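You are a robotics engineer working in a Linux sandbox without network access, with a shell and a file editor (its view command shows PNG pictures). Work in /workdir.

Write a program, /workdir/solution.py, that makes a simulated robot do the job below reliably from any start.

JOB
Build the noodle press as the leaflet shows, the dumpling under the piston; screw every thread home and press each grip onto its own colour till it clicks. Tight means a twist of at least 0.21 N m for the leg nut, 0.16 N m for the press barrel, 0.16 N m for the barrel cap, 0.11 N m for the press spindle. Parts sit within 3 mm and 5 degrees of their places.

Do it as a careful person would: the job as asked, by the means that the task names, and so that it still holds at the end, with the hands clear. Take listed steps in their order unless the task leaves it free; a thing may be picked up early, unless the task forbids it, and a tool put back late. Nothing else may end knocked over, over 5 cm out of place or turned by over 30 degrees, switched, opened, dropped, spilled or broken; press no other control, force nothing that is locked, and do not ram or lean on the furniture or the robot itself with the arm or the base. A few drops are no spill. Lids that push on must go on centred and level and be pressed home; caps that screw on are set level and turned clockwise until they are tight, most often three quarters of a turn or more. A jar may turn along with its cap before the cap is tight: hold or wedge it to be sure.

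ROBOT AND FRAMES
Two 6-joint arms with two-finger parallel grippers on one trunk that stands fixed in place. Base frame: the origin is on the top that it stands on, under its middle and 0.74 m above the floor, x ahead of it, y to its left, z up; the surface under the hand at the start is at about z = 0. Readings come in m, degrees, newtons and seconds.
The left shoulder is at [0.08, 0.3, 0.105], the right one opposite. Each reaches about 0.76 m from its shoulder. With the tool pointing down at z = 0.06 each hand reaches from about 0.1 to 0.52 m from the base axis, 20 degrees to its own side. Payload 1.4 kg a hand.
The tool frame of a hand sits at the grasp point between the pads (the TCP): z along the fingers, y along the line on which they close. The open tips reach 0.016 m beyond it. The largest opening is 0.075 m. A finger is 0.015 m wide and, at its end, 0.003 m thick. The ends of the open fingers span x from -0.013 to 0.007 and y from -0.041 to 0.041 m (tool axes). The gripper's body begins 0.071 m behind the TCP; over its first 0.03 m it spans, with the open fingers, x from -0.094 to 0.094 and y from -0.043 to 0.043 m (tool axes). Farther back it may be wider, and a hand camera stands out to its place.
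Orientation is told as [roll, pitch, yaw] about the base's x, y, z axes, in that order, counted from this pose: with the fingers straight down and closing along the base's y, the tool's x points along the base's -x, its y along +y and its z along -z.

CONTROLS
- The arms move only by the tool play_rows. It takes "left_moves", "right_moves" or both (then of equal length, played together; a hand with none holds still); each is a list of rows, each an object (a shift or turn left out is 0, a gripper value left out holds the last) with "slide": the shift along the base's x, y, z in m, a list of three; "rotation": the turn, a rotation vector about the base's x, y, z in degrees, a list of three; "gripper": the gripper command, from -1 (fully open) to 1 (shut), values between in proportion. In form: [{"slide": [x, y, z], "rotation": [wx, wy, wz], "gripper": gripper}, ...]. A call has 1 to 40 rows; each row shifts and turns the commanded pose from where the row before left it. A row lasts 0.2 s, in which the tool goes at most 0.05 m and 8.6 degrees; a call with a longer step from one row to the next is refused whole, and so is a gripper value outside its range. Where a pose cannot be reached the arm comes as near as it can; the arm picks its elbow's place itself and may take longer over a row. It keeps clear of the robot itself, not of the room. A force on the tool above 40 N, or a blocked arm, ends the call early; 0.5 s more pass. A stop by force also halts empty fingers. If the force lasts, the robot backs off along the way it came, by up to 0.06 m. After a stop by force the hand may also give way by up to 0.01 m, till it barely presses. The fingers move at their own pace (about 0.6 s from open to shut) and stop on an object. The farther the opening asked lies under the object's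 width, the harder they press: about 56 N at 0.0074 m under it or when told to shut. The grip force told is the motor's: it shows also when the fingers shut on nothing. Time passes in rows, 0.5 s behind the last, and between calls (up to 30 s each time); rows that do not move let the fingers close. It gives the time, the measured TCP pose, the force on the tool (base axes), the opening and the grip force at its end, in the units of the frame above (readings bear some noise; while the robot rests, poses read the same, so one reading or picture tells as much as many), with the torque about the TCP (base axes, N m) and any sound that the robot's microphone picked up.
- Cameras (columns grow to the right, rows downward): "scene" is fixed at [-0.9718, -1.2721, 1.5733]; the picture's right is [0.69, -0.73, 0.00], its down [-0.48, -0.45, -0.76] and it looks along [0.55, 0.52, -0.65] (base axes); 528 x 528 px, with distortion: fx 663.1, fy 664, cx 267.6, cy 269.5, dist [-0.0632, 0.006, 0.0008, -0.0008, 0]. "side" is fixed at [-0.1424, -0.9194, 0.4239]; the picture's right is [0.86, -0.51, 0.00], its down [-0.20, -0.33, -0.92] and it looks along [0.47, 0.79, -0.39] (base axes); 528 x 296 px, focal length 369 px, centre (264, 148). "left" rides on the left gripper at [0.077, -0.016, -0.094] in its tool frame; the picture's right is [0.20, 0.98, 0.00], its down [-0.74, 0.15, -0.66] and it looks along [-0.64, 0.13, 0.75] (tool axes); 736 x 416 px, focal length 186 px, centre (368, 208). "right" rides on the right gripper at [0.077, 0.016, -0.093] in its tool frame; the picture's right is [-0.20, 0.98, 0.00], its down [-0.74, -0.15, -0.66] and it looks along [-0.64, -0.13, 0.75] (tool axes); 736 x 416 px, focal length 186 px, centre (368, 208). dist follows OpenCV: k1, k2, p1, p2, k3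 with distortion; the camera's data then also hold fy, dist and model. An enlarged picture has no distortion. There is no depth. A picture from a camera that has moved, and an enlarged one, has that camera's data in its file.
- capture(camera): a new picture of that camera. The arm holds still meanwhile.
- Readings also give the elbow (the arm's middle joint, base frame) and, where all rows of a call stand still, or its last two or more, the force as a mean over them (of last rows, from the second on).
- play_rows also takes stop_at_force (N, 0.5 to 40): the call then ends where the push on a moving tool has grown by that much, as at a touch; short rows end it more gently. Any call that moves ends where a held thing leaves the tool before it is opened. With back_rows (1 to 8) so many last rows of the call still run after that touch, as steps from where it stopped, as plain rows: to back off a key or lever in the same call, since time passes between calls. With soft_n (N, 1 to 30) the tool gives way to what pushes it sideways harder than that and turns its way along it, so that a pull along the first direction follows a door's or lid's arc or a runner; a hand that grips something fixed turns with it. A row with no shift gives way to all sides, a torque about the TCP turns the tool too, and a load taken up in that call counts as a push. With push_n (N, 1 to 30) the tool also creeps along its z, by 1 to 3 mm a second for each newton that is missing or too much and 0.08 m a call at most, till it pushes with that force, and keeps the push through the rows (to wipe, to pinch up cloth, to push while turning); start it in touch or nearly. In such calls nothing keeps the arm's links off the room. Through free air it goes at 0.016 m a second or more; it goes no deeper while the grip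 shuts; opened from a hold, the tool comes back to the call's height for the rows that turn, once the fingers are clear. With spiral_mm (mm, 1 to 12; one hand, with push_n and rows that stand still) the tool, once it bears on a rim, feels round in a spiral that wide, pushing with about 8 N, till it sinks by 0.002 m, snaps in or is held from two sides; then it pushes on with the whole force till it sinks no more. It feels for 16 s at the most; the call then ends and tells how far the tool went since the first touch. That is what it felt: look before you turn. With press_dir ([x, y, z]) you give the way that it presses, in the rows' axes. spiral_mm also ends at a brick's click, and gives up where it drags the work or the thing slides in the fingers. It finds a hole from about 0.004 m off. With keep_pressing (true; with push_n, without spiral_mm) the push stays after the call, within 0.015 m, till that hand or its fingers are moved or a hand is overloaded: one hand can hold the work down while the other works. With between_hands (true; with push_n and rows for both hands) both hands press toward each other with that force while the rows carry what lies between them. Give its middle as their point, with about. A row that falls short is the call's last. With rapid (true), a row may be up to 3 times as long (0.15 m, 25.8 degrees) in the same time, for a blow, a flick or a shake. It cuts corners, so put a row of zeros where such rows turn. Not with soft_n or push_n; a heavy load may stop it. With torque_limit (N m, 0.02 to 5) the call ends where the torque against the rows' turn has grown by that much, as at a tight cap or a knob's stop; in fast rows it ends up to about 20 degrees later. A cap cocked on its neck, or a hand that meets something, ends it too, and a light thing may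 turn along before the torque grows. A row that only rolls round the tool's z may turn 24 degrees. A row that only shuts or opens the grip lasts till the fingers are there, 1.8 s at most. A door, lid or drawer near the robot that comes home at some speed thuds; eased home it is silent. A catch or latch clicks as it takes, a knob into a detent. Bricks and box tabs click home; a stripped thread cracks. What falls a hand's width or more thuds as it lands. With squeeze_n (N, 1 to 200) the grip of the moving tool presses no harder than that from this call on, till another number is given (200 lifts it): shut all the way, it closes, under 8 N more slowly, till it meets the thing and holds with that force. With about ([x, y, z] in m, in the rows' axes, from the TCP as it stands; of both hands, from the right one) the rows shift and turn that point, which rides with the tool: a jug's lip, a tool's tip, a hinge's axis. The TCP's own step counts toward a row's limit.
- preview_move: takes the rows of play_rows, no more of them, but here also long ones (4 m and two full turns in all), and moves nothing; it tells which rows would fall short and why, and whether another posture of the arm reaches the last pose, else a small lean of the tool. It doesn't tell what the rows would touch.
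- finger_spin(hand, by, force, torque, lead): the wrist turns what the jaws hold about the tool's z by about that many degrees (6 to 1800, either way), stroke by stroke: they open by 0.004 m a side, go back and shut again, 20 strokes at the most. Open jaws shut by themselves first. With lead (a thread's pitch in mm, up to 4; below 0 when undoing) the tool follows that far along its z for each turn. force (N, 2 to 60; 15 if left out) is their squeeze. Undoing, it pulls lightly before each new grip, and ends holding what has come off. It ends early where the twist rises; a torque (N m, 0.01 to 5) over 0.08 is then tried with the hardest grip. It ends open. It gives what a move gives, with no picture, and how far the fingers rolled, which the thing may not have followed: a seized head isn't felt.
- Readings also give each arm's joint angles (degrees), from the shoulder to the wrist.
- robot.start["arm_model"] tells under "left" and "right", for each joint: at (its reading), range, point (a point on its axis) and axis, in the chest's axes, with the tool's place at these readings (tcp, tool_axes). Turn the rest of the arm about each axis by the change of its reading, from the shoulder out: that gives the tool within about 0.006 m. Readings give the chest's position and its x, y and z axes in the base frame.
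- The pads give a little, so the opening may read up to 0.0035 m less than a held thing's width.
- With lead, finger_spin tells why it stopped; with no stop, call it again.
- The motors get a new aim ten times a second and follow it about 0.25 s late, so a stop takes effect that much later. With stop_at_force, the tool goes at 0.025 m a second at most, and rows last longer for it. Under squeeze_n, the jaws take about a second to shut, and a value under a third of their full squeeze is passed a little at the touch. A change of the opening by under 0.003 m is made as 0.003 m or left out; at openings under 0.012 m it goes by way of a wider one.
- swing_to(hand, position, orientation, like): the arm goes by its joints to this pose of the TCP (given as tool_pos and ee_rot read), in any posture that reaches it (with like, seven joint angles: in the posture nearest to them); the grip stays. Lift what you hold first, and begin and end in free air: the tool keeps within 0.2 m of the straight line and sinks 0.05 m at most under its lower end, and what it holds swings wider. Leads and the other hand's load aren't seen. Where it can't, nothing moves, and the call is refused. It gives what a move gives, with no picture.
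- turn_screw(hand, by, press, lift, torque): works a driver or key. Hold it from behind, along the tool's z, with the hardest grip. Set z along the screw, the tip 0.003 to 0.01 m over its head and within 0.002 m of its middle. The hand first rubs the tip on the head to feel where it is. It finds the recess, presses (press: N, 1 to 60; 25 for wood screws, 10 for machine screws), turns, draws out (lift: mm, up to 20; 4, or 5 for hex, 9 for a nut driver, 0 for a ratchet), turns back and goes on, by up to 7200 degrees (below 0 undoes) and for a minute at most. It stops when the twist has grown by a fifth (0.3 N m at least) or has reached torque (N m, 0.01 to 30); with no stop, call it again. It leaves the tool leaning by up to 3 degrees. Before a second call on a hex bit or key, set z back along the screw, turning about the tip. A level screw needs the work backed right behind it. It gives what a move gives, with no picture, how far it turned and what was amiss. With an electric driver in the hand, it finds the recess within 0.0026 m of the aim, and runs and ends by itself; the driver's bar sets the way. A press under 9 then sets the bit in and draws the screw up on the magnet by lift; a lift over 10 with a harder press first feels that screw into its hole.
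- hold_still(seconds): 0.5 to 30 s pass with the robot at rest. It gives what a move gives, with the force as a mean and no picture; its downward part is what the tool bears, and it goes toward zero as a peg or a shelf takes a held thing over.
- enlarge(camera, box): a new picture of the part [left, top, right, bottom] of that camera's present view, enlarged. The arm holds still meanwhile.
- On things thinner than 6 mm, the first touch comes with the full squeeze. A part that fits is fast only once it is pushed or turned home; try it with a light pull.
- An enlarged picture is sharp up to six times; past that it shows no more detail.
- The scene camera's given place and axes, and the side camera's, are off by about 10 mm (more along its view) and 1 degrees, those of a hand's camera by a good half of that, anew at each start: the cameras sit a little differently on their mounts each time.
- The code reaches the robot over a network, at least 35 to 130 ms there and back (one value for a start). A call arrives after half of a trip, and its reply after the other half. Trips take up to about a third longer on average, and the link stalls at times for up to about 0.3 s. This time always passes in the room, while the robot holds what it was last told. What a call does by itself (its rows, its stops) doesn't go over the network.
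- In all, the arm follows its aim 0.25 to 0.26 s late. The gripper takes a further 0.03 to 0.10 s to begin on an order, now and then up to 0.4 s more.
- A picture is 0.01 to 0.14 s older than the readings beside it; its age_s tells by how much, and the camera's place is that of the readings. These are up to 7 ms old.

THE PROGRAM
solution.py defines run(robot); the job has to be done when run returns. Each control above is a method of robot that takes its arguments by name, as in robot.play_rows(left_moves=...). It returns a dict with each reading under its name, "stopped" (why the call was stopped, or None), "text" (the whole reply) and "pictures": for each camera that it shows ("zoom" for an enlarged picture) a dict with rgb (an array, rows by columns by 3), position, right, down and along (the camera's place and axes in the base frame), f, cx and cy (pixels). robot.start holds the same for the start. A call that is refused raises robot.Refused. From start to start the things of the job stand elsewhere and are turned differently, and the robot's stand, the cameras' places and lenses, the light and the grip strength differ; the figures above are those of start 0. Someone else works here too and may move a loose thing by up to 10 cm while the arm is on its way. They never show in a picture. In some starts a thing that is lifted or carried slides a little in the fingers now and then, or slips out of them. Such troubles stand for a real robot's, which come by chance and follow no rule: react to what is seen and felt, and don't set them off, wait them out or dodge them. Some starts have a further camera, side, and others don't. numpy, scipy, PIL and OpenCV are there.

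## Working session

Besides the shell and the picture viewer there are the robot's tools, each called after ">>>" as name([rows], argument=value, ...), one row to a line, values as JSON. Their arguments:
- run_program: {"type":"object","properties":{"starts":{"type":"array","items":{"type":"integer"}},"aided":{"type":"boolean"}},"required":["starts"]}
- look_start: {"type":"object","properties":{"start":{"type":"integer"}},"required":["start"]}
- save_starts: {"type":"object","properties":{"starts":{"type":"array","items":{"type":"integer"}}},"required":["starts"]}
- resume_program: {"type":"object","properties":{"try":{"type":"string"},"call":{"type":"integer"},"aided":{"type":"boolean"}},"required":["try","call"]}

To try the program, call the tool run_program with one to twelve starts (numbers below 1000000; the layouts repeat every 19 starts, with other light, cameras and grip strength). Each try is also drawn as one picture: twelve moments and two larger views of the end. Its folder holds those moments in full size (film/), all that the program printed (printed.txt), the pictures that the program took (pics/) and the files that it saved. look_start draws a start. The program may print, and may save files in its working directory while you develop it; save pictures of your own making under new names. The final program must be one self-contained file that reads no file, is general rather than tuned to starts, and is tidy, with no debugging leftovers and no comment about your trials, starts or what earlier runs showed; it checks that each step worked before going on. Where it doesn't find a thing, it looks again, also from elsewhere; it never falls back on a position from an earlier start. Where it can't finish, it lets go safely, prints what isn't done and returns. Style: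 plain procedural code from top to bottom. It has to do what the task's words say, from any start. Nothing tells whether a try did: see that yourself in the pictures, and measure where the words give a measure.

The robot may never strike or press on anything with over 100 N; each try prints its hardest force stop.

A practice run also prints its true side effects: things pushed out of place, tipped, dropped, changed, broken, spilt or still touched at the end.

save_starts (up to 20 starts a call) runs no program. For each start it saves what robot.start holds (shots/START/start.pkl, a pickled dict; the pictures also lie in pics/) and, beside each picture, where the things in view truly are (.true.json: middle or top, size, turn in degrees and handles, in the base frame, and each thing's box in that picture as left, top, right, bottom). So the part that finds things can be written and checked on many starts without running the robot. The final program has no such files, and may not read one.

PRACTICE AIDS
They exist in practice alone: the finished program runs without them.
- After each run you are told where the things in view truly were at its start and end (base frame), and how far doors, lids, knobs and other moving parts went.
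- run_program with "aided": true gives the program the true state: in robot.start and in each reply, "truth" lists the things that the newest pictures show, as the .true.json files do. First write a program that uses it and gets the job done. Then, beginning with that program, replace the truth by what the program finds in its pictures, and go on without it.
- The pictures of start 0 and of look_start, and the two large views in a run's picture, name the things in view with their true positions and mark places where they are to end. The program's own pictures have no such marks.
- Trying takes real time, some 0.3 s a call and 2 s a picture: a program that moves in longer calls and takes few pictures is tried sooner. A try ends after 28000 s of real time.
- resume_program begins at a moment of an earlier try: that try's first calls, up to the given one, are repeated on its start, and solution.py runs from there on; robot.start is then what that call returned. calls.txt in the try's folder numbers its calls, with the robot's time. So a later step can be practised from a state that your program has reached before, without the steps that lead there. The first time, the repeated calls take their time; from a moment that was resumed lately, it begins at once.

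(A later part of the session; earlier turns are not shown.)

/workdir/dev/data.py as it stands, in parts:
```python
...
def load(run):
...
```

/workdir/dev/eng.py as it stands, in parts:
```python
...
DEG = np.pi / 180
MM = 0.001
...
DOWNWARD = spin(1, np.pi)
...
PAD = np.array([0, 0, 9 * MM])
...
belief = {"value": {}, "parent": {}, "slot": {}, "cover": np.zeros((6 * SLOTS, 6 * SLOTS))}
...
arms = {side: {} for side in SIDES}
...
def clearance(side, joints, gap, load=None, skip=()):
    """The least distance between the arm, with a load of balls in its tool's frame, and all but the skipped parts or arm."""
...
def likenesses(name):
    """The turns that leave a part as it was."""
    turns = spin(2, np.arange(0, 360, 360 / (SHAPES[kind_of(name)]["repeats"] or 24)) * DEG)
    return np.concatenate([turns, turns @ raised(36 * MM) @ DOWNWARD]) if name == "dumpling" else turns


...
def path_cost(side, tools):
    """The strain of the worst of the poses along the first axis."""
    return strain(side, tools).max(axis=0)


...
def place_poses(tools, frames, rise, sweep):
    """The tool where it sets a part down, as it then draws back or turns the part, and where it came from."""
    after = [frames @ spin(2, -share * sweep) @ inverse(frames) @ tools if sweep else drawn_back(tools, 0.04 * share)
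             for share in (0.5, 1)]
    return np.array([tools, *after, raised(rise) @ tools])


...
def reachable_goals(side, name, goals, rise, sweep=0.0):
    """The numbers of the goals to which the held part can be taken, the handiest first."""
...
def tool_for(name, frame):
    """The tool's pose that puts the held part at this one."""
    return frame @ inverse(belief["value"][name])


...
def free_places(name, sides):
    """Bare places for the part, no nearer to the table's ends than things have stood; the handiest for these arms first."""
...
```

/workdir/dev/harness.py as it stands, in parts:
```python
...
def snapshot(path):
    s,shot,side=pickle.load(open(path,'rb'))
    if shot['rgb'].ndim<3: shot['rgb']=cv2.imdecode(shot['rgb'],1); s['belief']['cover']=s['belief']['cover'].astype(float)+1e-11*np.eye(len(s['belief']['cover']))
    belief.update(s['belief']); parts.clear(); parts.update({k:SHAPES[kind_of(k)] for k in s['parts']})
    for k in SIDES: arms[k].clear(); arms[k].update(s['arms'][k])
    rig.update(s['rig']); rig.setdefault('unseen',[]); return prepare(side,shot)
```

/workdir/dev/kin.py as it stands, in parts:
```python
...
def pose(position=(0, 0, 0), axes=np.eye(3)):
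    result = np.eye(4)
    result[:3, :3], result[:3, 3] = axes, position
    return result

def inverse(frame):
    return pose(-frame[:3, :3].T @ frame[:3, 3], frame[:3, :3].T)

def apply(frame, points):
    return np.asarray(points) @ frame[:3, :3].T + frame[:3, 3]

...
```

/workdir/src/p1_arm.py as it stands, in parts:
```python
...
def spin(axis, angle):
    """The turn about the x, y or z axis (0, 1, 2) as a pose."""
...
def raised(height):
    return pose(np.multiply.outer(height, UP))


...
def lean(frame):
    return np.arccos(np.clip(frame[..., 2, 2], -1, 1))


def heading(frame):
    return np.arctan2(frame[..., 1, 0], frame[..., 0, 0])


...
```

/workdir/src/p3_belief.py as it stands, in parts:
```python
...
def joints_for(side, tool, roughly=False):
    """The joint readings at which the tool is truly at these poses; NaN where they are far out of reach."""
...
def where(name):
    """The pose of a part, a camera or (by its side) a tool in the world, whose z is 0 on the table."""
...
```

```bash
cd /workdir && awk '/\[1363 t1991\]/,/\[1420/' runs/104_start4/trace.txt | cut -c1-170 | head -24; echo ...; awk '/take spindle/,0' runs/104_start4/trace.txt | cut -c1-170 | head -24; python - <<'E'
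import pickle,numpy as np
L=pickle.load(open('/workdir/runs/104_start4/log.pkl','rb')); last=None
for n,c,kw,d in L:
    t=[x for x in d.get('truth') or [] if x['name']=='press spindle']
    if t and (t[0]['centre'],t[0]['yaw'],t[0]['tilt'])!=last: last=(t[0]['centre'],t[0]['yaw'],t[0]['tilt']); print(n,c,last,t[0]['foot_top_z'])
E
```

```text
[1363 t1991] DONE dumpling REMOVED [([0.227, -0.491], -1.0, 0, 0.0)]
== [1363] dumpling  sim 1991 real 2269 (waiting 2084)
[1363 t1991] take barrel right cost 0.89 placing 0.51 tilt 15 [ 0.079 -0.586 -0.001]
   [1379] stopped in row 4 (right hand): the force on the tool passed its limit at 46 N (the readings are from after the stop); the commanded pose is now the measured one
barrel: the hand met something
[1379 t2016] set down barrel
   [1383] stopped in row 7 (right hand): the force on the tool passed its limit at 42 N (the readings are from after the stop); the commanded pose is now the measured one
barrel: the hand met something
[1383 t2026] set down barrel
   [1388 t2034] lowered [-18.8  -5.8  -1.2  -1.9   4.2] F[ 5  4 32] T-0.10 g54.2 [([0.166, -0.589], 138.0, 2, 0.0)]
   [1397 t2048] looked from elsewhere base 0.80 [([0.341, -0.137], -85.0, 0, 0.0)]
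[1397 t2048] take barrel right cost 1.77 placing 0.51 tilt 8 [ 0.143 -0.578 -0.   ]
   [1418 t2076] fit [-0.8  3.1 19.9  0.7  0.1] [-0.9  2.8 19.8  0.7  0. ] F[-1  0 -2] T-0.01 g54.4 [([0.343, -0.136], -79.0, 1, 0.113)]
   [1424 t2082] fit [-0.6 -0.5  5.6  0.1  0.3] [-0.2  0.   5.9  0.1  0.2] F[4 0 7] T0.03 g54.4 [([0.34, -0.137], -79.0, 0, 0.1)]
   [1424 t2082] entered [-0.2  0.   5.9  0.1  0.2] F[4 0 7] T0.03 g54.4
   [1427 t2085] height 6.0
   [1431 t2096] wind 200/200 tilt 8 z99.4 F[2 0 3] T0.05 g54.4 [([0.341, -0.137], 81.0, 0, 0.099)]
   [1433 t2105] wind 199/200 tilt 8 z98.3 F[1 0 0] T0.09 g54.8 [([0.341, -0.137], -120.0, 0, 0.098)]
   [1434 t2105] height 4.0
   [1436 t2114] wind 209/210 tilt 8 z97.4 F[2 2 1] T0.04 g54.0 [([0.341, -0.137], 29.0, 0, 0.097)]
   [1438 t2122] wind 214/215 tilt 8 z96.2 F[2 0 1] T0.05 g54.8 [([0.341, -0.137], 174.0, 0, 0.095)]
   [1439 t2122] height 1.6
   [1443 t2134] wind 229/230 tilt 1 z94.9 F[1 1 1] T0.07 g54.0 [([0.341, -0.137], -52.0, 0, 0.094)]
   [1445] stopped in row 4 (right hand): the torque grew by the amount asked; the commanded pose is now the measured one
...
[1627 t2400] take spindle right cost 0.96 placing 0.78 tilt 38 [ 0.419 -0.455  0.003]
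spindle: it is no longer where it was
   [1635 t2412] looked from elsewhere base 0.77 [([0.341, -0.137], -85.0, 0, 0.0)]
[1635 t2412] find spindle
   [1637 t2415] looked from elsewhere spindle 0.28 [([0.43, -0.455], -30.0, 9, 0.002)]
   [1647 t2428] way round spindle 0.00
   [1647 t2428] way round spindle 0.00
spindle: what was taken for it is something else
   [1652 t2438] looked from elsewhere base 0.75 [([0.341, -0.137], -85.0, 0, 0.0)]
[1652 t2438] find spindle
   [1656 t2446] looked from elsewhere spindle 0.26 [([0.43, -0.455], -30.0, 9, 0.002)]
   [1671 t2466] combing; truth [([0.43, -0.455], 9, 0.002), ([0.526, -0.526], 90, 0.0)]
   [1674 t2470] comb ['0.60', '0.59', '0.54', '0.51'] [ 0.402 -0.484  0.032]
   [1677 t2474] way round spindle 0.17
   [1677 t2474] way round spindle 0.17
spindle: what was taken for it is something else
   [1680 t2480] looked from elsewhere base 0.85 [([0.341, -0.137], -85.0, 0, 0.0)]
[1680 t2480] find spindle
   [1682 t2482] looked from elsewhere spindle 0.29 [([0.43, -0.455], -30.0, 9, 0.002)]
   [1706 t2510] way round spindle 0.00
   [1706 t2510] way round spindle 0.00
spindle: what was taken for it is something else
   [1708 t2517] looked from elsewhere base 0.82 [([0.341, -0.137], -85.0, 0, 0.0)]
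[1708 t2517] find spindle
1 play_rows ([0.42, -0.465, 0.046], -4.0, 0) [0.006, 0.085]
182 play_rows ([0.42, -0.465, 0.045], -4.0, 0) [0.006, 0.085]
184 play_rows ([0.42, -0.465, 0.046], -4.0, 0) [0.006, 0.085]
250 play_rows ([0.419, -0.465, 0.046], -4.0, 0) [0.006, 0.085]
265 play_rows ([0.419, -0.465, 0.045], -4.0, 0) [0.006, 0.085]
267 play_rows ([0.419, -0.465, 0.046], -4.0, 0) [0.006, 0.085]
1377 play_rows ([0.43, -0.455, 0.046], -30.0, 9) [0.002, 0.089]
```

```bash
cd /workdir && awk '/\[1080 t1612\]/,/\[1782\]/' runs/104_start7/trace.txt | grep -v "comb \|wind\|height" | cut -c1-170 | head -70
```

```text
[1080 t1612] DONE barrel REMOVED [([0.2, 0.563], -65.0, 0, 0.0)]
== [1080] barrel  sim 1612 real 1978 (waiting 1891)
[1080 t1612] take dumpling left cost 0.21 placing -0.02 tilt 15 [0.311 0.257 0.1  ]
dumpling: it is no longer where it was
   [1089 t1622] looked from elsewhere base 0.81 [([0.32, 0.268], -88.0, 0, 0.0)]
[1089 t1622] find dumpling
   [1094 t1628] looked from elsewhere dumpling 0.25 [([0.318, 0.268], -151.0, 124, 0.09)]
   [1096 t1630] looked from elsewhere dumpling 0.20 [([0.318, 0.268], -151.0, 124, 0.09)]
   [1112 t1642] combing; truth [([0.318, 0.268], 124, 0.09)]
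[1185 t1681] found dumpling [0.311 0.256 0.099] lean 0 [([0.318, 0.268], -151.0, 124, 0.09)]
[1185 t1681] take dumpling left cost 0.74 placing 0.08 tilt 15 [0.311 0.256 0.099]
dumpling: it is no longer where it was
   [1194 t1700] looked from elsewhere base 0.84 [([0.32, 0.268], -88.0, 0, 0.0)]
[1194 t1700] find dumpling
   [1198 t1704] looked from elsewhere dumpling 0.22 [([0.318, 0.268], -151.0, 124, 0.09)]
   [1200 t1706] looked from elsewhere dumpling 0.30 [([0.318, 0.268], -151.0, 124, 0.09)]
   [1222 t1725] combing; truth [([0.318, 0.268], 124, 0.09)]
dumpling: what was taken for it is something else
   [1237 t1737] looked from elsewhere base 0.85 [([0.32, 0.268], -88.0, 0, 0.0)]
[1237 t1737] find dumpling
   [1241 t1742] looked from elsewhere dumpling 0.23 [([0.318, 0.268], -151.0, 124, 0.09)]
   [1244 t1744] looked from elsewhere dumpling 0.35 [([0.318, 0.268], -151.0, 124, 0.09)]
   [1274 t1775] combing; truth [([0.318, 0.268], 124, 0.09)]
[1349 t1814] found dumpling [0.312 0.256 0.098] lean 0 [([0.318, 0.268], -151.0, 124, 0.09)]
[1351 t1824] take dumpling left cost 0.61 placing -0.06 tilt 8 [0.312 0.256 0.098]
dumpling: it is no longer where it was
   [1361 t1837] looked from elsewhere base 0.84 [([0.32, 0.268], -88.0, 0, 0.0)]
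[1361 t1837] find dumpling
   [1365 t1843] looked from elsewhere dumpling 0.30 [([0.318, 0.268], -151.0, 124, 0.09)]
   [1367 t1845] looked from elsewhere dumpling 0.21 [([0.318, 0.268], -151.0, 124, 0.09)]
   [1403 t1880] combing; truth [([0.318, 0.268], 124, 0.09)]
[1419 t1891] found dumpling [0.311 0.238 0.134] lean 105 [([0.318, 0.268], -151.0, 124, 0.09)]
[1422 t1892] take dumpling left cost 2.68 placing 0.77 tilt 90 [0.311 0.238 0.134]
   [1436 t1908] SLID dumpling 0.44 [-4.6  0.7  1.4 -0.   1.9 -0.8]
   [1438 t1910] SLID dumpling 0.69 [ -2.7 -12.4   5.6 -27.4   6.7  -2. ]
[1438 t1910] set down dumpling
   [1445 t1922] lowered [  0.6   7.4 -12.7   3.7  -0.5] F[0 0 4] T-0.05 g31.6 [([0.085, 0.539], -15.0, 89, -0.009)]
[1448 t1924] DONE dumpling REMOVED [([0.084, 0.54], -10.0, 86, -0.009)]
== [1448] dumpling  sim 1924 real 2314 (waiting 2128)
[1448 t1924] take barrel left cost 0.91 placing 0.53 tilt 15 [ 0.202  0.555 -0.   ]
   [1467 t1947] fit [ 2.4 -1.9 19.   0.1 -0.2] [ 2.4 -2.3 18.8 -0.  -0. ] F[ 2 -2 -1] T-0.03 g54.0 [([0.32, 0.265], -110.0, 0, 0.113)]
   [1473 t1953] fit [-0.2 -0.   6.3 -0.2 -0.2] [-0.1  0.   6.3 -0.1 -0.1] F[ 2 -2  7] T0.06 g53.7 [([0.319, 0.268], -107.0, 0, 0.1)]
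   [1473 t1953] entered [-0.1  0.   6.3 -0.1 -0.1] F[ 2 -2  7] T0.06 g53.7
   [1491] stopped in row 11 (left hand): the torque grew by the amount asked; the commanded pose is now the measured one
   [1497 t2009] tighten barrel [13.0, -23.0, -103.0, -88.0]
   [1502 t2016] tightened True twist 0.59 F[-6 -2 -1] T0.58 g53.7 [13.0, -23.0, -107.0, -88.0]
[1505 t2020] DONE barrel  [([0.319, 0.268], -107.0, 0, 0.094)]
== [1505] barrel  sim 2020 real 2428 (waiting 2237)
[1505 t2020] take dumpling left cost 1.78 placing 1.45 tilt 53 [0.103 0.529 0.021]
[1520 t2037] set down dumpling
dumpling: its place can't be reached with this grasp
[1520 t2037] set down dumpling
   [1525 t2043] lowered [ 0.9 -0.4  0.5 -0.1  0.2] F[0 1 1] T-0.02 g31.9 [([0.177, 0.543], -26.0, 89, -0.008)]
   [1534 t2055] looked from elsewhere base 0.77 [([0.32, 0.268], -88.0, 0, 0.0)]
[1534 t2055] take dumpling left cost 2.49 placing 1.94 tilt 53 [0.195 0.526 0.021]
   [1552 t2075] SLID dumpling 0.61 [-0.1  1.9 -2.7 11.5 -3.3  0.2]
[1552 t2075] set down dumpling
dumpling: its place can't be reached with this grasp
[1552 t2075] set down dumpling
   [1557 t2084] SLID dumpling 0.65 [ 1.   4.   0.2  0.3  1.1 -0.1]
   [1560 t2089] lowered [ 0.4  0.9 -4.6  0.7 -1.1] F[0 1 3] T0.03 g31.9 [([0.158, 0.521], -163.0, 76, -0.011)]
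   [1566 t2096] looked from elsewhere base 0.75 [([0.32, 0.268], -88.0, 0, 0.0)]
[1566 t2096] take dumpling left cost 3.12 placing 2.05 tilt 127 [0.137 0.517 0.021]
   [1580 t2115] SLID dumpling 0.58 [ 1.4  3.4  0.8 -5.   3.5  0.1]
[1580 t2115] set down dumpling
dumpling: its place can't be reached with this grasp
[1580 t2115] set down dumpling
   [1586 t2126] lowered [ 0.1 -2.   5.3 -1.1  1.6] F[ 0 -1  3] T-0.03 g27.8 [([0.14, 0.581], 153.0, 75, -0.012)]
   [1592 t2135] looked from elsewhere base 0.73 [([0.32, 0.268], -88.0, 0, 0.0)]
[1594 t2137] take dumpling left cost 2.73 placing 1.63 tilt 37 [0.134 0.59  0.021]
```

```bash
cd /workdir && cat dev/lg.py; python - <<'E'
import pickle,numpy as np
L=pickle.load(open('/workdir/runs/104_start4/log.pkl','rb'))
for n,c,kw,d in L:
    if 1370<=n<=1389:
        mv=[k for k in kw if 'moves' in k]; b=[(t['centre'],t['tilt']) for t in d.get('truth') or [] if t['name']=='press barrel']
        print(n,c,mv,len(kw[mv[0]]) if mv else '',d.get('right_tool_pos'),d.get('right_ee_rot'),d.get('right_wrist_force'),d.get('right_joint angles'),b)
E
ls runs/104_start4/s13[67]* runs/104_start7/s15[12]*; grep -E "^\[13(6[6-9]|7|8)" runs/104_start4/matches.txt
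```

```text
import pickle,numpy as np,sys,glob
run,a,b=sys.argv[1],int(sys.argv[2]),int(sys.argv[3])
L=pickle.load(open(glob.glob(f'/workdir/runs/{run}*/log.pkl')[0],'rb')); last={}
for n,c,k,d in L:
    side='left' if 'left_moves' in k else 'right'
    if c=='play_rows' and a<=n<=b:
        rows=k[side+'_moves']; p=np.array(d[side+'_tool_pos'])*1000
        print(n,side[0],len(rows),'cmd',np.round(np.sum([r.get('slide',[0,0,0]) for r in rows],axis=0)*1000,1),'rot',np.round(np.sum([r.get('rotation',[0,0,0]) for r in rows],axis=0),1),'got',np.round(p-last.get(side,p),1),'F',d[side+'_wrist_force'],'gap',d[side+'_finger_gap'],d['stopped'] or '',{x:y for x,y in k.items() if 'moves' not in x and y},np.round(d[side+'_joint angles']).astype(int) if len(sys.argv)>4 else '')
    elif a<=n<=b: print(n,c)
    for s in('left','right'):
        if s+'_tool_pos' in d: last[s]=np.array(d[s+'_tool_pos'])*1000
1370 play_rows ['right_moves'] 6 [0.0805, -0.5883, 0.056] [-2.5, -16.5, -87.0] [0.3, 0.4, 1.1] [-84.4, 0.2, 0.0, 119.7, 43.7, 93.3, 2.5] [([0.087, -0.588, 0.039], 0)]
1371 enlarge []  None None None None [([0.087, -0.588, 0.039], 0)]
1372 play_rows ['right_moves'] 6 [0.0806, -0.5895, 0.0491] [-2.5, -16.6, -91.0] [-0.3, 0.3, 0.6] [-84.4, 1.0, 0.0, 120.6, 42.2, 94.3, 6.4] [([0.087, -0.588, 0.039], 0)]
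1373 play_rows ['right_moves'] 1 [0.0802, -0.5896, 0.0491] [-2.4, -16.6, -91.4] [0.0, -1.9, 3.7] [-84.5, 1.0, 0.0, 120.5, 42.2, 94.3, 6.6] [([0.086, -0.588, 0.039], 0)]
1374 enlarge []  None None None None [([0.086, -0.588, 0.039], 0)]
1375 play_rows ['right_moves'] 4 [0.0809, -0.5869, 0.0742] [-2.4, -15.7, -91.4] [0.5, -0.6, -3.7] [-84.4, -0.2, 0.0, 115.8, 49.1, 94.3, 6.8] [([0.086, -0.585, 0.064], 1)]
1376 enlarge []  None None None None [([0.086, -0.585, 0.064], 1)]
1377 play_rows ['right_moves'] 17 [0.3742, -0.3684, 0.1862] [-1.1, -23.4, -2.0] [0.3, -0.9, -5.1] [-12.6, 0.1, 0.0, 91.0, 65.6, 86.8, -9.7] [([0.378, -0.37, 0.136], 8)]
1378 play_rows ['right_moves'] 12 [0.3424, -0.1414, 0.2063] [-1.6, -21.5, 53.1] [-1.4, -1.1, -4.8] [28.6, 4.0, 0.0, 81.7, 73.9, 82.8, -22.8] [([0.345, -0.143, 0.156], 7)]
1379 play_rows ['right_moves'] 4 [0.3559, -0.1432, 0.185] [-6.6, -19.7, 53.4] [-2.9, -2.4, 5.4] [30.0, 4.8, 0.0, 86.1, 68.4, 88.4, -22.0] [([0.352, -0.145, 0.145], 7)]
1380 play_rows ['right_moves'] 13 [0.3167, -0.4134, 0.117] [-0.8, -11.3, -9.6] [2.9, -1.3, -2.3] [-22.9, 0.9, 0.0, 104.6, 63.3, 88.2, -13.0] [([0.311, -0.409, 0.071], 9)]
1381 play_rows ['right_moves'] 6 [0.307, -0.4867, 0.1252] [-5.1, -19.1, -29.1] [-1.1, 2.2, -5.0] [-34.5, -0.3, 0.0, 104.7, 56.1, 93.3, -5.1] [([0.307, -0.485, 0.077], 3)]
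1382 play_rows ['right_moves'] 9 [0.1787, -0.5881, 0.0845] [8.1, -19.2, -75.4] [6.9, 5.7, 29.4] [-71.7, 0.8, 0.0, 113.1, 46.4, 83.1, 3.5] [([0.195, -0.582, 0.045], 10)]
1383 play_rows ['right_moves'] 7 [0.1322, -0.5942, 0.0926] [18.5, -26.0, -81.6] [-1.1, 2.9, 14.7] [-86.7, -5.5, 0.0, 119.9, 41.2, 69.2, -5.0] [([0.153, -0.589, 0.049], 19)]
1384 play_rows ['right_moves'] 6 [0.156, -0.5947, 0.0729] [1.3, -18.4, -74.2] [3.9, 6.7, 31.1] [-72.6, 2.1, 0.0, 114.1, 45.4, 89.1, 1.5] [([0.165, -0.589, 0.041], 4)]
1385 enlarge []  None None None None [([0.165, -0.589, 0.041], 4)]
1386 play_rows ['right_moves'] 5 [0.1559, -0.5958, 0.054] [1.2, -18.1, -74.0] [8.3, 5.5, 32.1] [-72.6, 3.6, 0.0, 116.9, 41.4, 89.3, 1.3] [([0.165, -0.589, 0.041], 4)]
1387 play_rows ['right_moves'] 9 [0.158, -0.5958, 0.0488] [1.8, -18.3, -74.0] [6.8, 4.5, 32.1] [-72.6, 3.9, 0.0, 117.8, 40.0, 88.7, 1.4] [([0.166, -0.589, 0.041], 3)]
1388 play_rows ['right_moves'] 4 [0.1584, -0.5957, 0.046] [1.9, -18.2, -74.0] [5.4, 4.5, 32.5] [-72.6, 4.2, 0.0, 118.1, 39.5, 88.5, 1.4] [([0.166, -0.589, 0.04], 2)]
1389 play_rows ['right_moves'] 1 [0.1528, -0.5911, 0.0368] [0.8, -16.2, -73.8] [0.4, 0.3, 7.6] [-72.8, 5.3, 0.0, 119.0, 39.5, 89.4, 1.0] [([0.165, -0.588, 0.039], 0)]
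runs/104_start4/s1363.pkl
runs/104_start4/s1367.pkl
runs/104_start4/s1368.pkl
runs/104_start4/s1371.pkl
runs/104_start4/s1374.pkl
runs/104_start4/s1376.pkl
runs/104_start7/s1510.pkl
runs/104_start7/s1513.pkl
runs/104_start7/s1518.pkl
runs/104_start7/s1520.pkl
runs/104_start7/s1522.pkl
runs/104_start7/s1528.pkl
[138] base 0.88 plate 0.88 piston 0.82 die 0.28 nut 2 0.99 leaflet 0.84
[1367] barrel 0.84 cap 0.75
[1368] barrel 0.86
[1371] barrel 0.78
[1374] barrel 0.73
[1376] barrel 0.81
[1385] barrel 0.13 cap 0.37
```

```bash
cd /workdir && python - <<'E'
import pickle,numpy as np
L=pickle.load(open('/workdir/runs/104_start7/log.pkl','rb'))
for n,c,kw,d in L:
    if 1512<=n<=1526 or 1546<=n<=1556:
        mv=[k for k in kw if 'moves' in k]; b=[(t['centre'],t['yaw'],t['tilt']) for t in d.get('truth') or [] if t['name']=='rice dumpling']
        if mv: print(n,c,len(kw[mv[0]]),d.get('left_tool_pos'),d.get('left_ee_rot'),d.get('left_finger_gap'),d.get('left_finger_force'),b)
E
cat > /tmp/r.py <<'E'
import sys; sys.path.insert(0,'/workdir/dev')
from harness import *
for n in (1513,1518,1520,1550,1552):
    try: snapshot('/workdir/runs/104_start7/s%d.pkl'%n)
    except Exception as e: print(n,e); continue
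    H_=inverse(where('left'))@where('dumpling')
    print(n,'pad in part',(apply(inverse(H_),PAD)/MM).round(1),'axis in tool',H_[:3,2].round(2),'lean',round(lean(where('dumpling'))/DEG))
E
python /tmp/r.py; awk '/\[1594 t2137\]/,/\[1782\]/' runs/104_start7/trace.txt | grep -v "comb \|wind\|height" | cut -c1-170 | head -40
```

```text
1512 play_rows 5 [0.0807, 0.5312, 0.0395] [-1.5, 37.6, 159.6] 0.0559 0.0 [([0.084, 0.54, 0.021], -10.0, 86)]
1514 play_rows 4 [0.0844, 0.5285, 0.0315] [-1.3, 37.4, 159.4] 0.0559 0.0 [([0.084, 0.54, 0.021], -10.0, 86)]
1515 play_rows 2 [0.0841, 0.5288, 0.0319] [-1.7, 37.1, 159.3] 0.0559 0.0 [([0.084, 0.54, 0.021], -10.0, 86)]
1516 play_rows 1 [0.0846, 0.5287, 0.0315] [-1.8, 37.3, 159.3] 0.0316 3.6 [([0.083, 0.539, 0.021], -16.0, 90)]
1519 play_rows 4 [0.0846, 0.5307, 0.0565] [-1.8, 37.4, 159.4] 0.0319 4.1 [([0.082, 0.542, 0.046], -15.0, 90)]
1521 play_rows 5 [0.177, 0.5335, 0.0452] [-0.8, 35.1, 148.3] 0.0319 3.8 [([0.177, 0.544, 0.037], -26.0, 90)]
1523 play_rows 4 [0.1774, 0.5346, 0.0358] [-0.5, 34.9, 149.1] 0.0319 4.1 [([0.177, 0.545, 0.028], -25.0, 89)]
1524 play_rows 4 [0.1764, 0.5344, 0.0322] [-0.7, 34.8, 149.1] 0.0319 4.1 [([0.177, 0.544, 0.024], -26.0, 90)]
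1525 play_rows 4 [0.1768, 0.5327, 0.0289] [-0.6, 34.9, 149.1] 0.0319 3.5 [([0.177, 0.543, 0.021], -26.0, 89)]
1526 play_rows 1 [0.1767, 0.5326, 0.0284] [-0.7, 34.8, 149.0] 0.0467 0.1 [([0.177, 0.544, 0.021], -20.0, 86)]
1546 play_rows 2 [0.1738, 0.5327, 0.0314] [-1.0, 37.4, 147.7] 0.0559 0.1 [([0.177, 0.544, 0.021], -20.0, 86)]
1547 play_rows 2 [0.1739, 0.536, 0.0311] [-1.9, 36.8, 147.1] 0.0559 0.1 [([0.177, 0.544, 0.021], -20.0, 86)]
1548 play_rows 1 [0.1758, 0.5374, 0.0315] [-2.2, 36.8, 146.9] 0.0319 3.8 [([0.178, 0.546, 0.022], -29.0, 91)]
1551 play_rows 4 [0.1767, 0.5365, 0.056] [-2.0, 36.9, 147.0] 0.0319 4.0 [([0.179, 0.546, 0.046], -29.0, 90)]
1553 preview_move 36 None None None None [([0.179, 0.546, 0.046], -29.0, 90)]
1554 play_rows 10 [0.1862, 0.4641, 0.0738] [-8.0, 23.4, 100.5] 0.0319 3.3 [([0.188, 0.471, 0.063], -80.0, 97)]
1555 play_rows 13 [0.1747, 0.5147, 0.0789] [12.2, 4.2, 42.8] 0.0319 3.7 [([0.173, 0.519, 0.066], -127.0, 79)]
1556 play_rows 10 [0.1705, 0.516, 0.0551] [13.5, 27.2, 3.4] 0.0319 3.7 [([0.164, 0.52, 0.043], -161.0, 75)]
1513 pad in part [ 0.5  7.3 23. ] axis in tool [-0.79 -0.   -0.61] lean 90
1518 pad in part [-0.5 -1.1 17.7] axis in tool [-0.81 -0.03 -0.59] lean 91
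1520 pad in part [-0.7 -1.4 17.5] axis in tool [-0.81 -0.03 -0.59] lean 92
1550 pad in part [-0.8  1.5 20.2] axis in tool [-0.8  -0.01 -0.6 ] lean 90
1552 pad in part [ 0.7  4.2 22.6] axis in tool [-0.91 -0.01 -0.42] lean 102
[1594 t2137] take dumpling left cost 2.73 placing 1.63 tilt 37 [0.134 0.59  0.021]
dumpling: it is no longer where it was
   [1602 t2154] looked from elsewhere base 0.00 []
   [1604 t2157] looked from elsewhere base 0.08 []
   [1606 t2161] looked from elsewhere base 0.10 []
[1606 t2161] find dumpling
   [1609 t2168] looked from elsewhere dumpling 0.32 [([0.145, 0.586], 134.0, 94, -0.01)]
[1614 t2173] found dumpling [0.157 0.596 0.013] lean 86 [([0.145, 0.586], 134.0, 94, -0.01)]
[1614 t2173] take dumpling left cost 2.98 placing 1.76 tilt 37 [0.157 0.596 0.013]
[1631 t2190] set down dumpling
   [1638 t2201] lowered [-1.7  0.2 -0.7 -0.   0.4] F[3 1 0] T0.02 g35.6 [([0.12, 0.543], 21.0, 179, -0.001)]
[1641 t2203] take dumpling left cost 2.87 placing 1.94 tilt 23 [0.125 0.537 0.   ]
   [1659 t2226] fit [ 1.9 -0.9 89.7 -0.2  0.4] [ 0.8 -1.3 89.3 -0.1  0.4] F[ 0  1 -2] T0.05 g36.5 [([0.317, 0.27], -51.0, 179, 0.187)]
   [1671 t2242] lowered [-10.    4.2   1.   -0.1   0.4] F[0 1 0] T0.00 g36.5 [([0.326, 0.261], -52.0, 179, 0.155)]
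   [1672 t2242] fit [-10.    4.2  57.   -0.1   0.4] [-10.2   4.4  56.9   0.1   0.2] F[0 1 0] T0.00 g36.5 [([0.326, 0.261], -52.0, 179, 0.155)]
   [1674 t2246] fit [-11.2   4.7  84.8   0.1   0. ] [-11.5   4.5  84.7   0.    0.1] F[-2  0 -4] T0.00 g36.5 [([0.326, 0.26], -52.0, 179, 0.183)]
   [1681 t2256] lowered [-6.1  7.  -1.  -0.   0.3] F[1 0 1] T-0.04 g36.5 [([0.321, 0.26], -51.0, 179, 0.153)]
   [1682 t2256] fit [-6.1  7.  55.  -0.   0.3] [-6.   7.1 55.1  0.1  0.1] F[1 0 1] T-0.04 g36.5 [([0.321, 0.26], -51.0, 179, 0.153)]
   [1684 t2259] fit [-5.   9.3 83.   0.2  0.1] [-5.2  9.  83.   0.1  0.1] F[-3  1 -2] T-0.03 g36.5 [([0.319, 0.259], -52.0, 179, 0.181)]
   [1692 t2271] lowered [-6.  -3.1 -1.4 -0.1  0. ] F[-1  0  0] T0.04 g36.5 [([0.324, 0.269], -48.0, 179, 0.153)]
   [1692 t2271] entered [-6.  -3.1 54.6 -0.1  0. ] F[-1  0  0] T0.04 g36.5
   [1696] heard: thud
   [1698 t2276] dumpling match 0.00 [0. 0. 3.]
   [1701 t2281] dumpling match 0.11 [0. 0. 3.]
   [1701 t2281] looked from elsewhere dumpling 0.11 []
[1701 t2281] ASKEW [0. 0.] truth [ 134.  172. -116.] 180
[1701 t2281] DONE dumpling  []
== [1701] dumpling  sim 2281 real 2661 (waiting 2427)
dumpling: it has landed askew
   [1715 t2304] looked from elsewhere barrel 0.04 []
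   [1717 t2307] looked from elsewhere barrel 0.07 []
barrel: it is not where it was put
   [1720 t2313] looked from elsewhere base 0.01 []
   [1723 t2316] looked from elsewhere base 0.11 []
   [1726 t2320] looked from elsewhere base 0.18 []
[1726 t2320] find barrel
   [1729 t2325] looked from elsewhere barrel 0.05 []
   [1731 t2329] looked from elsewhere barrel 0.03 []
   [1745 t2348] combing; truth [([0.185, 0.096], 0, 0.094), ([0.367, -0.011], 0, 0.0)]
barrel: it was not found
```

```bash
cd /workdir && python dev/lg.py 104_start7 1592 1603 j | cut -c1-230; python - <<'E'
import pickle,numpy as np
L=pickle.load(open('/workdir/runs/104_start7/log.pkl','rb')); last=None
for n,c,kw,d in L:
    t=[x for x in d.get('truth') or [] if x['name']=='press base']
    if t and n>1500 and (t[0]['centre'],t[0]['yaw'])!=last: last=(t[0]['centre'],t[0]['yaw']); print(n,c,last,d.get('left_tool_pos'),d.get('left_ee_rot'))
E
cat > /tmp/r.py <<'E'
import sys; sys.path.insert(0,'/workdir/dev')
from harness import *
snapshot('/workdir/runs/104_start7/s1520.pkl'); name='dumpling'; side='left'
for place in free_places(name,[side,side])[:40:4]:
    frames=pose(place)@likenesses(name)
    pl=place_poses(tool_for(name,frames),frames,.02,0); c=path_cost(side,pl); room=clearance(side,joints_for(side,pl),arms[side]['gap']+.006).min(0)
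    print(place.round(2),np.isfinite(c).sum(),c.min().round(2),(room[np.isfinite(c)]/MM).round(1),len(reachable_goals(side,name,frames,.02)))
E
python /tmp/r.py
```

```text
1592 enlarge
1593 l 1 cmd [0 0 0] rot [0 0 0] got [ 0.   0.1 -0.2] F [-1.9, -1.5, -1.2] gap 0.0599  {'squeeze_n': 200} [-16  21   0  90  73  68 -45]
1594 preview_move
1595 l 1 cmd [0 0 0] rot [0 0 0] got [0.1 0.4 0.2] F [-0.5, 0.4, -0.9] gap 0.0559  {'squeeze_n': 200} [-16  21   0  90  73  68 -45]
1596 l 15 cmd [-69.2 123.2   6.1] rot [46.4 12.5 90.5] got [-70.7 122.    4.8] F [3.1, 0.2, 0.5] gap 0.0559  {} [-28  13   0  99  67 112  35]
1597 l 7 cmd [-53.9  41.7 -35.8] rot [14.5 -2.9 32.9] got [-55.7  41.3 -37.2] F [2.5, 0.9, 0.4] gap 0.0559  {} [-38  11   0 111  60 123  62]
1598 l 7 cmd [-74.3  30.8   7.5] rot [26.7  4.8 27.4] got [-70.8  32.8   7.4] F [2.4, 1.3, -0.2] gap 0.0559  {} [-42   9   0 119  64 143  97]
1599 capture
1600 enlarge
1601 l 18 cmd [  79.  -382.1   85.9] rot [ -28.7    3.5 -121. ] got [  78.5 -379.2   87.7] F [1.4, 0.2, -1.4] gap 0.0559  {} [ 43 -13   0 112  71 115  52]
1602 enlarge
1603 l 4 cmd [ 5.9 30.7 10.5] rot [-4.4 -2.2 11. ] got [ 6.7 29.1 10.8] F [1.7, -2.1, 2.0] gap 0.0559  {} [ 35 -18   0 113  71 114  54]
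1501 play_rows ([0.32, 0.268, 0.018], -88.0) [0.3158, 0.2662, 0.1374] [2.7, -1.0, 103.9]
1601 play_rows ([0.185, 0.097, 0.018], -69.0) [0.2541, 0.1709, 0.1439] [7.4, -26.1, 8.9]
1742 play_rows ([0.186, 0.096, 0.018], -69.0) [0.2925, 0.2433, 0.2306] [29.3, -6.1, -52.7]
1791 play_rows ([0.19, 0.148, 0.018], -60.0) [0.3411, 0.1277, 0.192] [49.9, 32.2, -77.2]
[0.1  0.55 0.  ] 10 1.25 [ -2.9  -2.9  -2.9  -4.6 -16.2 -13.2  -2.9  -2.9  -2.9  -2.9] 0
[0.2  0.53 0.  ] 10 1.02 [-2.9 -2.9 -2.9 -2.9 -7.2 -6.7 -2.9 -2.9 -2.9 -2.9] 0
[0.14 0.57 0.  ] 11 0.95 [-2.9 -2.9 -2.9 -2.9 -5.6 -6.8 -2.9 -2.9 -2.9 -2.9 -2.9] 0
[0.18 0.55 0.  ] 10 0.98 [-2.9 -2.9 -2.9 -3.4 -5.7 -2.9 -2.9 -2.9 -2.9 -2.9] 0
[0.06 0.57 0.  ] 9 1.05 [ -2.9  -2.9  -2.9  -4.8 -11.4  -8.7  -2.9  -2.9  -2.9] 0
[0.26 0.49 0.  ] 11 0.99 [ -2.9  -2.9  -2.9  -2.9  -2.9  -2.9  -2.9  -2.9 -23.1 -15.3 -10.9] 0
[0.24 0.51 0.  ] 10 0.97 [ -2.9  -2.9  -2.9  -2.9  -2.9  -2.9  -2.9  -9.6 -15.1  -2.9] 0
[0.16 0.55 0.  ] 10 1.03 [-2.9 -2.9 -2.9 -2.9 -9.4 -7.4 -2.9 -2.9 -2.9 -2.9] 0
[0.08 0.49 0.  ] 6 1.77 [ -2.9  -2.9 -11.7  -8.2  -2.9  -2.9] 0
[0.08 0.53 0.  ] 9 1.44 [ -2.9  -2.9 -11.7 -15.2 -17.7  -8.1  -2.9  -2.9  -2.9] 0
```

```bash
cd /workdir && cat > /tmp/r.py <<'E'
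import sys,glob; sys.path.insert(0,'/workdir/dev')
from harness import *
for run,n,z in (('102_start13',802,34),('104_start10',1495,36),('104_start10',785,37),('104_start0',1008,37),('104_start17',792,38),('104_start4',763,37),('104_start6',852,37),('104_start7',745,38),('102_start12',725,36),('102_start1',744,35),('102_start2',819,35),('102_start14',607,36)):
    s=sorted(f for f in glob.glob('/workdir/runs/%s/s[0-9]*.pkl'%run) if int(f[-8:-4])<n)[-1]; snapshot(s); side=belief['parent']['dumpling']
    seat=raised(3*MM)@spin(2,heading(inverse(where('barrel'))@where('dumpling')))
    hs=np.arange(50,64,2); tools=tool_for('dumpling',where('barrel')@seat@raised(hs*MM))
    print(run,n,'released at',z+18,'pad',(apply(inverse(belief['value']['dumpling']),PAD)/MM).round(1),'tilt %.0f'%(lean(tools[0]@DOWNWARD)/DEG),(clearance(side,joints_for(side,tools),.0465)/MM).round(1))
print(hs)
E
python /tmp/r.py; grep -n "def hand_balls" -A22 src/p2_shapes.py; grep -n "def shifts_of" -A16 src/p4_sight.py; grep -n "def find_base" -A32 src/p6_finding.py; sed -n 293,300p src/p6_finding.py
```

```text
102_start13 802 released at 52 pad [-0.5 -0.4 28.6] tilt 23 [-1.6 -1.8 -1.1  0.9  2.9  4.9  6.9]
104_start10 1495 released at 54 pad [-0.9  1.3 26.9] tilt 22 [-2.2 -1.8 -1.5 -0.7  1.3  3.3  5.3]
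104_start10 785 released at 55 pad [-0.2 -0.  28.6] tilt 22 [-1.5 -1.8 -1.   1.   3.   5.   7. ]
104_start0 1008 released at 55 pad [-0.1  0.2 27. ] tilt 23 [-2.3 -1.9 -1.5 -0.7  1.3  3.3  5.3]
104_start17 792 released at 56 pad [ 0.8 -0.6 28. ] tilt 22 [-2.  -1.7 -1.5  0.5  2.5  4.5  6.5]
104_start4 763 released at 55 pad [-0.4  0.3 29.7] tilt 23 [-1.6 -2.   0.   2.   4.   6.   8. ]
104_start6 852 released at 55 pad [-0.2  0.1 27. ] tilt 22 [-2.2 -1.9 -1.5 -0.6  1.4  3.4  5.4]
104_start7 745 released at 56 pad [-0.   0.8 27.5] tilt 23 [-1.6 -1.7 -2.  -0.1  1.9  3.9  5.9]
102_start12 725 released at 54 pad [-0.3 -0.1 30. ] tilt 23 [-1.7 -1.6  0.4  2.4  4.4  6.4  8.4]
102_start1 744 released at 53 pad [-0.3  0.1 31.1] tilt 23 [-1.9 -0.7  1.3  3.3  5.3  7.3  9.3]
102_start2 819 released at 53 pad [-0.8 -0.2 28.2] tilt 22 [-1.8 -1.9 -1.4  0.6  2.6  4.6  6.6]
102_start14 607 released at 54 pad [ 0.   0.1 27.9] tilt 38 [-2.3 -1.8 -1.9 -0.1  1.9  3.9  5.9]
[50 52 54 56 58 60 62]
162:def hand_balls(gap):
163-    finger = FINGER_BALLS + [0, gap / 2, 0, 0]
164-    return np.vstack([finger, finger * [1, -1, 1, 1], PALM_BALLS, CAMERA_BALLS])
165-
166-
167-def moved_balls(frames, balls):
168-    centres = apply(frames, balls[:, :3])
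169-    return np.concatenate([centres, np.broadcast_to(balls[:, 3:], centres.shape[:-1] + (1,))], axis=-1)
170-
171-
172-def distance_to(model, points):
173-    """From points in a part's frame to its surface."""
174-    nearest = np.full(len(points), 9.0)
175-    for faces in model["solids"]:
176-        nearest = np.minimum(nearest, (points @ faces[:, :3].T + faces[:, 3]).max(axis=1))
177-    for x, y, r0, z0, r1, z1 in model["skins"]:
178-        r, z = np.hypot(points[:, 0] - x, points[:, 1] - y) - r0, points[:, 2] - z0
179-        share = np.clip((r * (r1 - r0) + z * (z1 - z0)) / ((r1 - r0) ** 2 + (z1 - z0) ** 2), 0, 1)
180-        nearest = np.minimum(nearest, np.hypot(r - share * (r1 - r0), z - share * (z1 - z0)))
181-    return nearest
182-
183-
184-def behind_solid(faces, eye, rays, ends, swell=-0.2 * MM):
232:def shifts_of(name):
233-    """How a part may have moved unseen on what holds it, each with the match under which that is suspected."""
234-    holder, angles = belief["parent"][name], np.linspace(-36, 36, 6) * DEG
235-    shifts = [(0.6, spread(2, 2, 2, 2) if holder else spread(3, 0.3, 0.3, 1.5))]
236-    if holder in SIDES:
237-        slid = np.array([4 * MM, 0.5 * MM, 4 * MM, 1 * DEG, 6 * DEG, 1 * DEG])
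238-        shifts.append((0.8, slid, pose(PAD) @ spin(1, angles) @ pose(-PAD)))
239-    if holder is None and name in rig["last seen"]:
240-        shifts.append((0.65, spread(4, 4, 6, 4)))
241-    if holder == "cap":
242-        shifts.append((0.5, spread(0.5, 0.5, 0.5, 6), spin(2, 1.3 * angles)))
243-    return shifts
244-
245-
246-def sunken(name, change):
247-    """Whether that change would put a part deeper into what it goes on than it can be."""
248-    seats = [height for part, holder, height in STEPS if part == name and holder == belief["parent"][name]]
307:def find_base():
308-    """Looks about until it has the base in a close view, and tells which arm saw it."""
309-    for view in FIRST_LOOKS:
310-        for side in SIDES:
311-            park(OTHER[side])
312-            rough = glimpse_base(side) if travel(side, posture(side, *view)) else None
313-            if rough is None:
314-                continue
315-            side = nearest_arm(rough[:3, 3])
316-            park(OTHER[side])
317-            choices = viewpoints(side, rough[:3, 3], (0.24, 0.32), (50, 85))
318-            if not len(choices) or not travel(side, choices[np.argmin(length(choices[:, 4:]))]):
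319-                continue
320-            rough = glimpse_base(side)
321-            if rough is not None:
322-                picture = close_up(side, apply(rough, SHAPES["base"]["corners"]), 1.3)
323-                rough = pose(rough[:3, 3]) @ spin(2, heading(rig["last seen"].get("base", rough)))
324-                if adopt([try_part("base", rough @ spin(2, yaw * DEG), picture) for yaw in range(-54, 60, 12)]):
325-                    return side
326-    raise Trouble("the base was not found")
327-
328-
329-def calibrate(side):
330-    """Learns an arm's errors by looking at the base from postures that differ as much as they can."""
331-    park(OTHER[side])
332-    choices = np.vstack([viewpoints(side, middle_of("base"), (0.2, 0.42), (30, 85)) for _ in range(2)])
333-    choices = choices[(np.abs(choices[:, 4]) < 45 * DEG) & (np.abs(choices[:, 5]) < 95 * DEG)]
334-    seen = []
335-    for number in range(8):
336-        if not len(choices):
337-            break
338-        if number:
339-            apart = length(choices[:, None] - np.array(seen)).min(axis=1)
    joints = joints[joint_room(joints) > 4 * DEG][:300]
    return joints[room_at(side, joints) > TRAVEL_ROOM + 0.007]


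def glimpse_base(side):
    """Takes the base for the dark blob that fits it best, as a rough first guess."""
    picture = photograph(side)
    view = open_view(picture, rig["done"]).astype(np.uint8)
```

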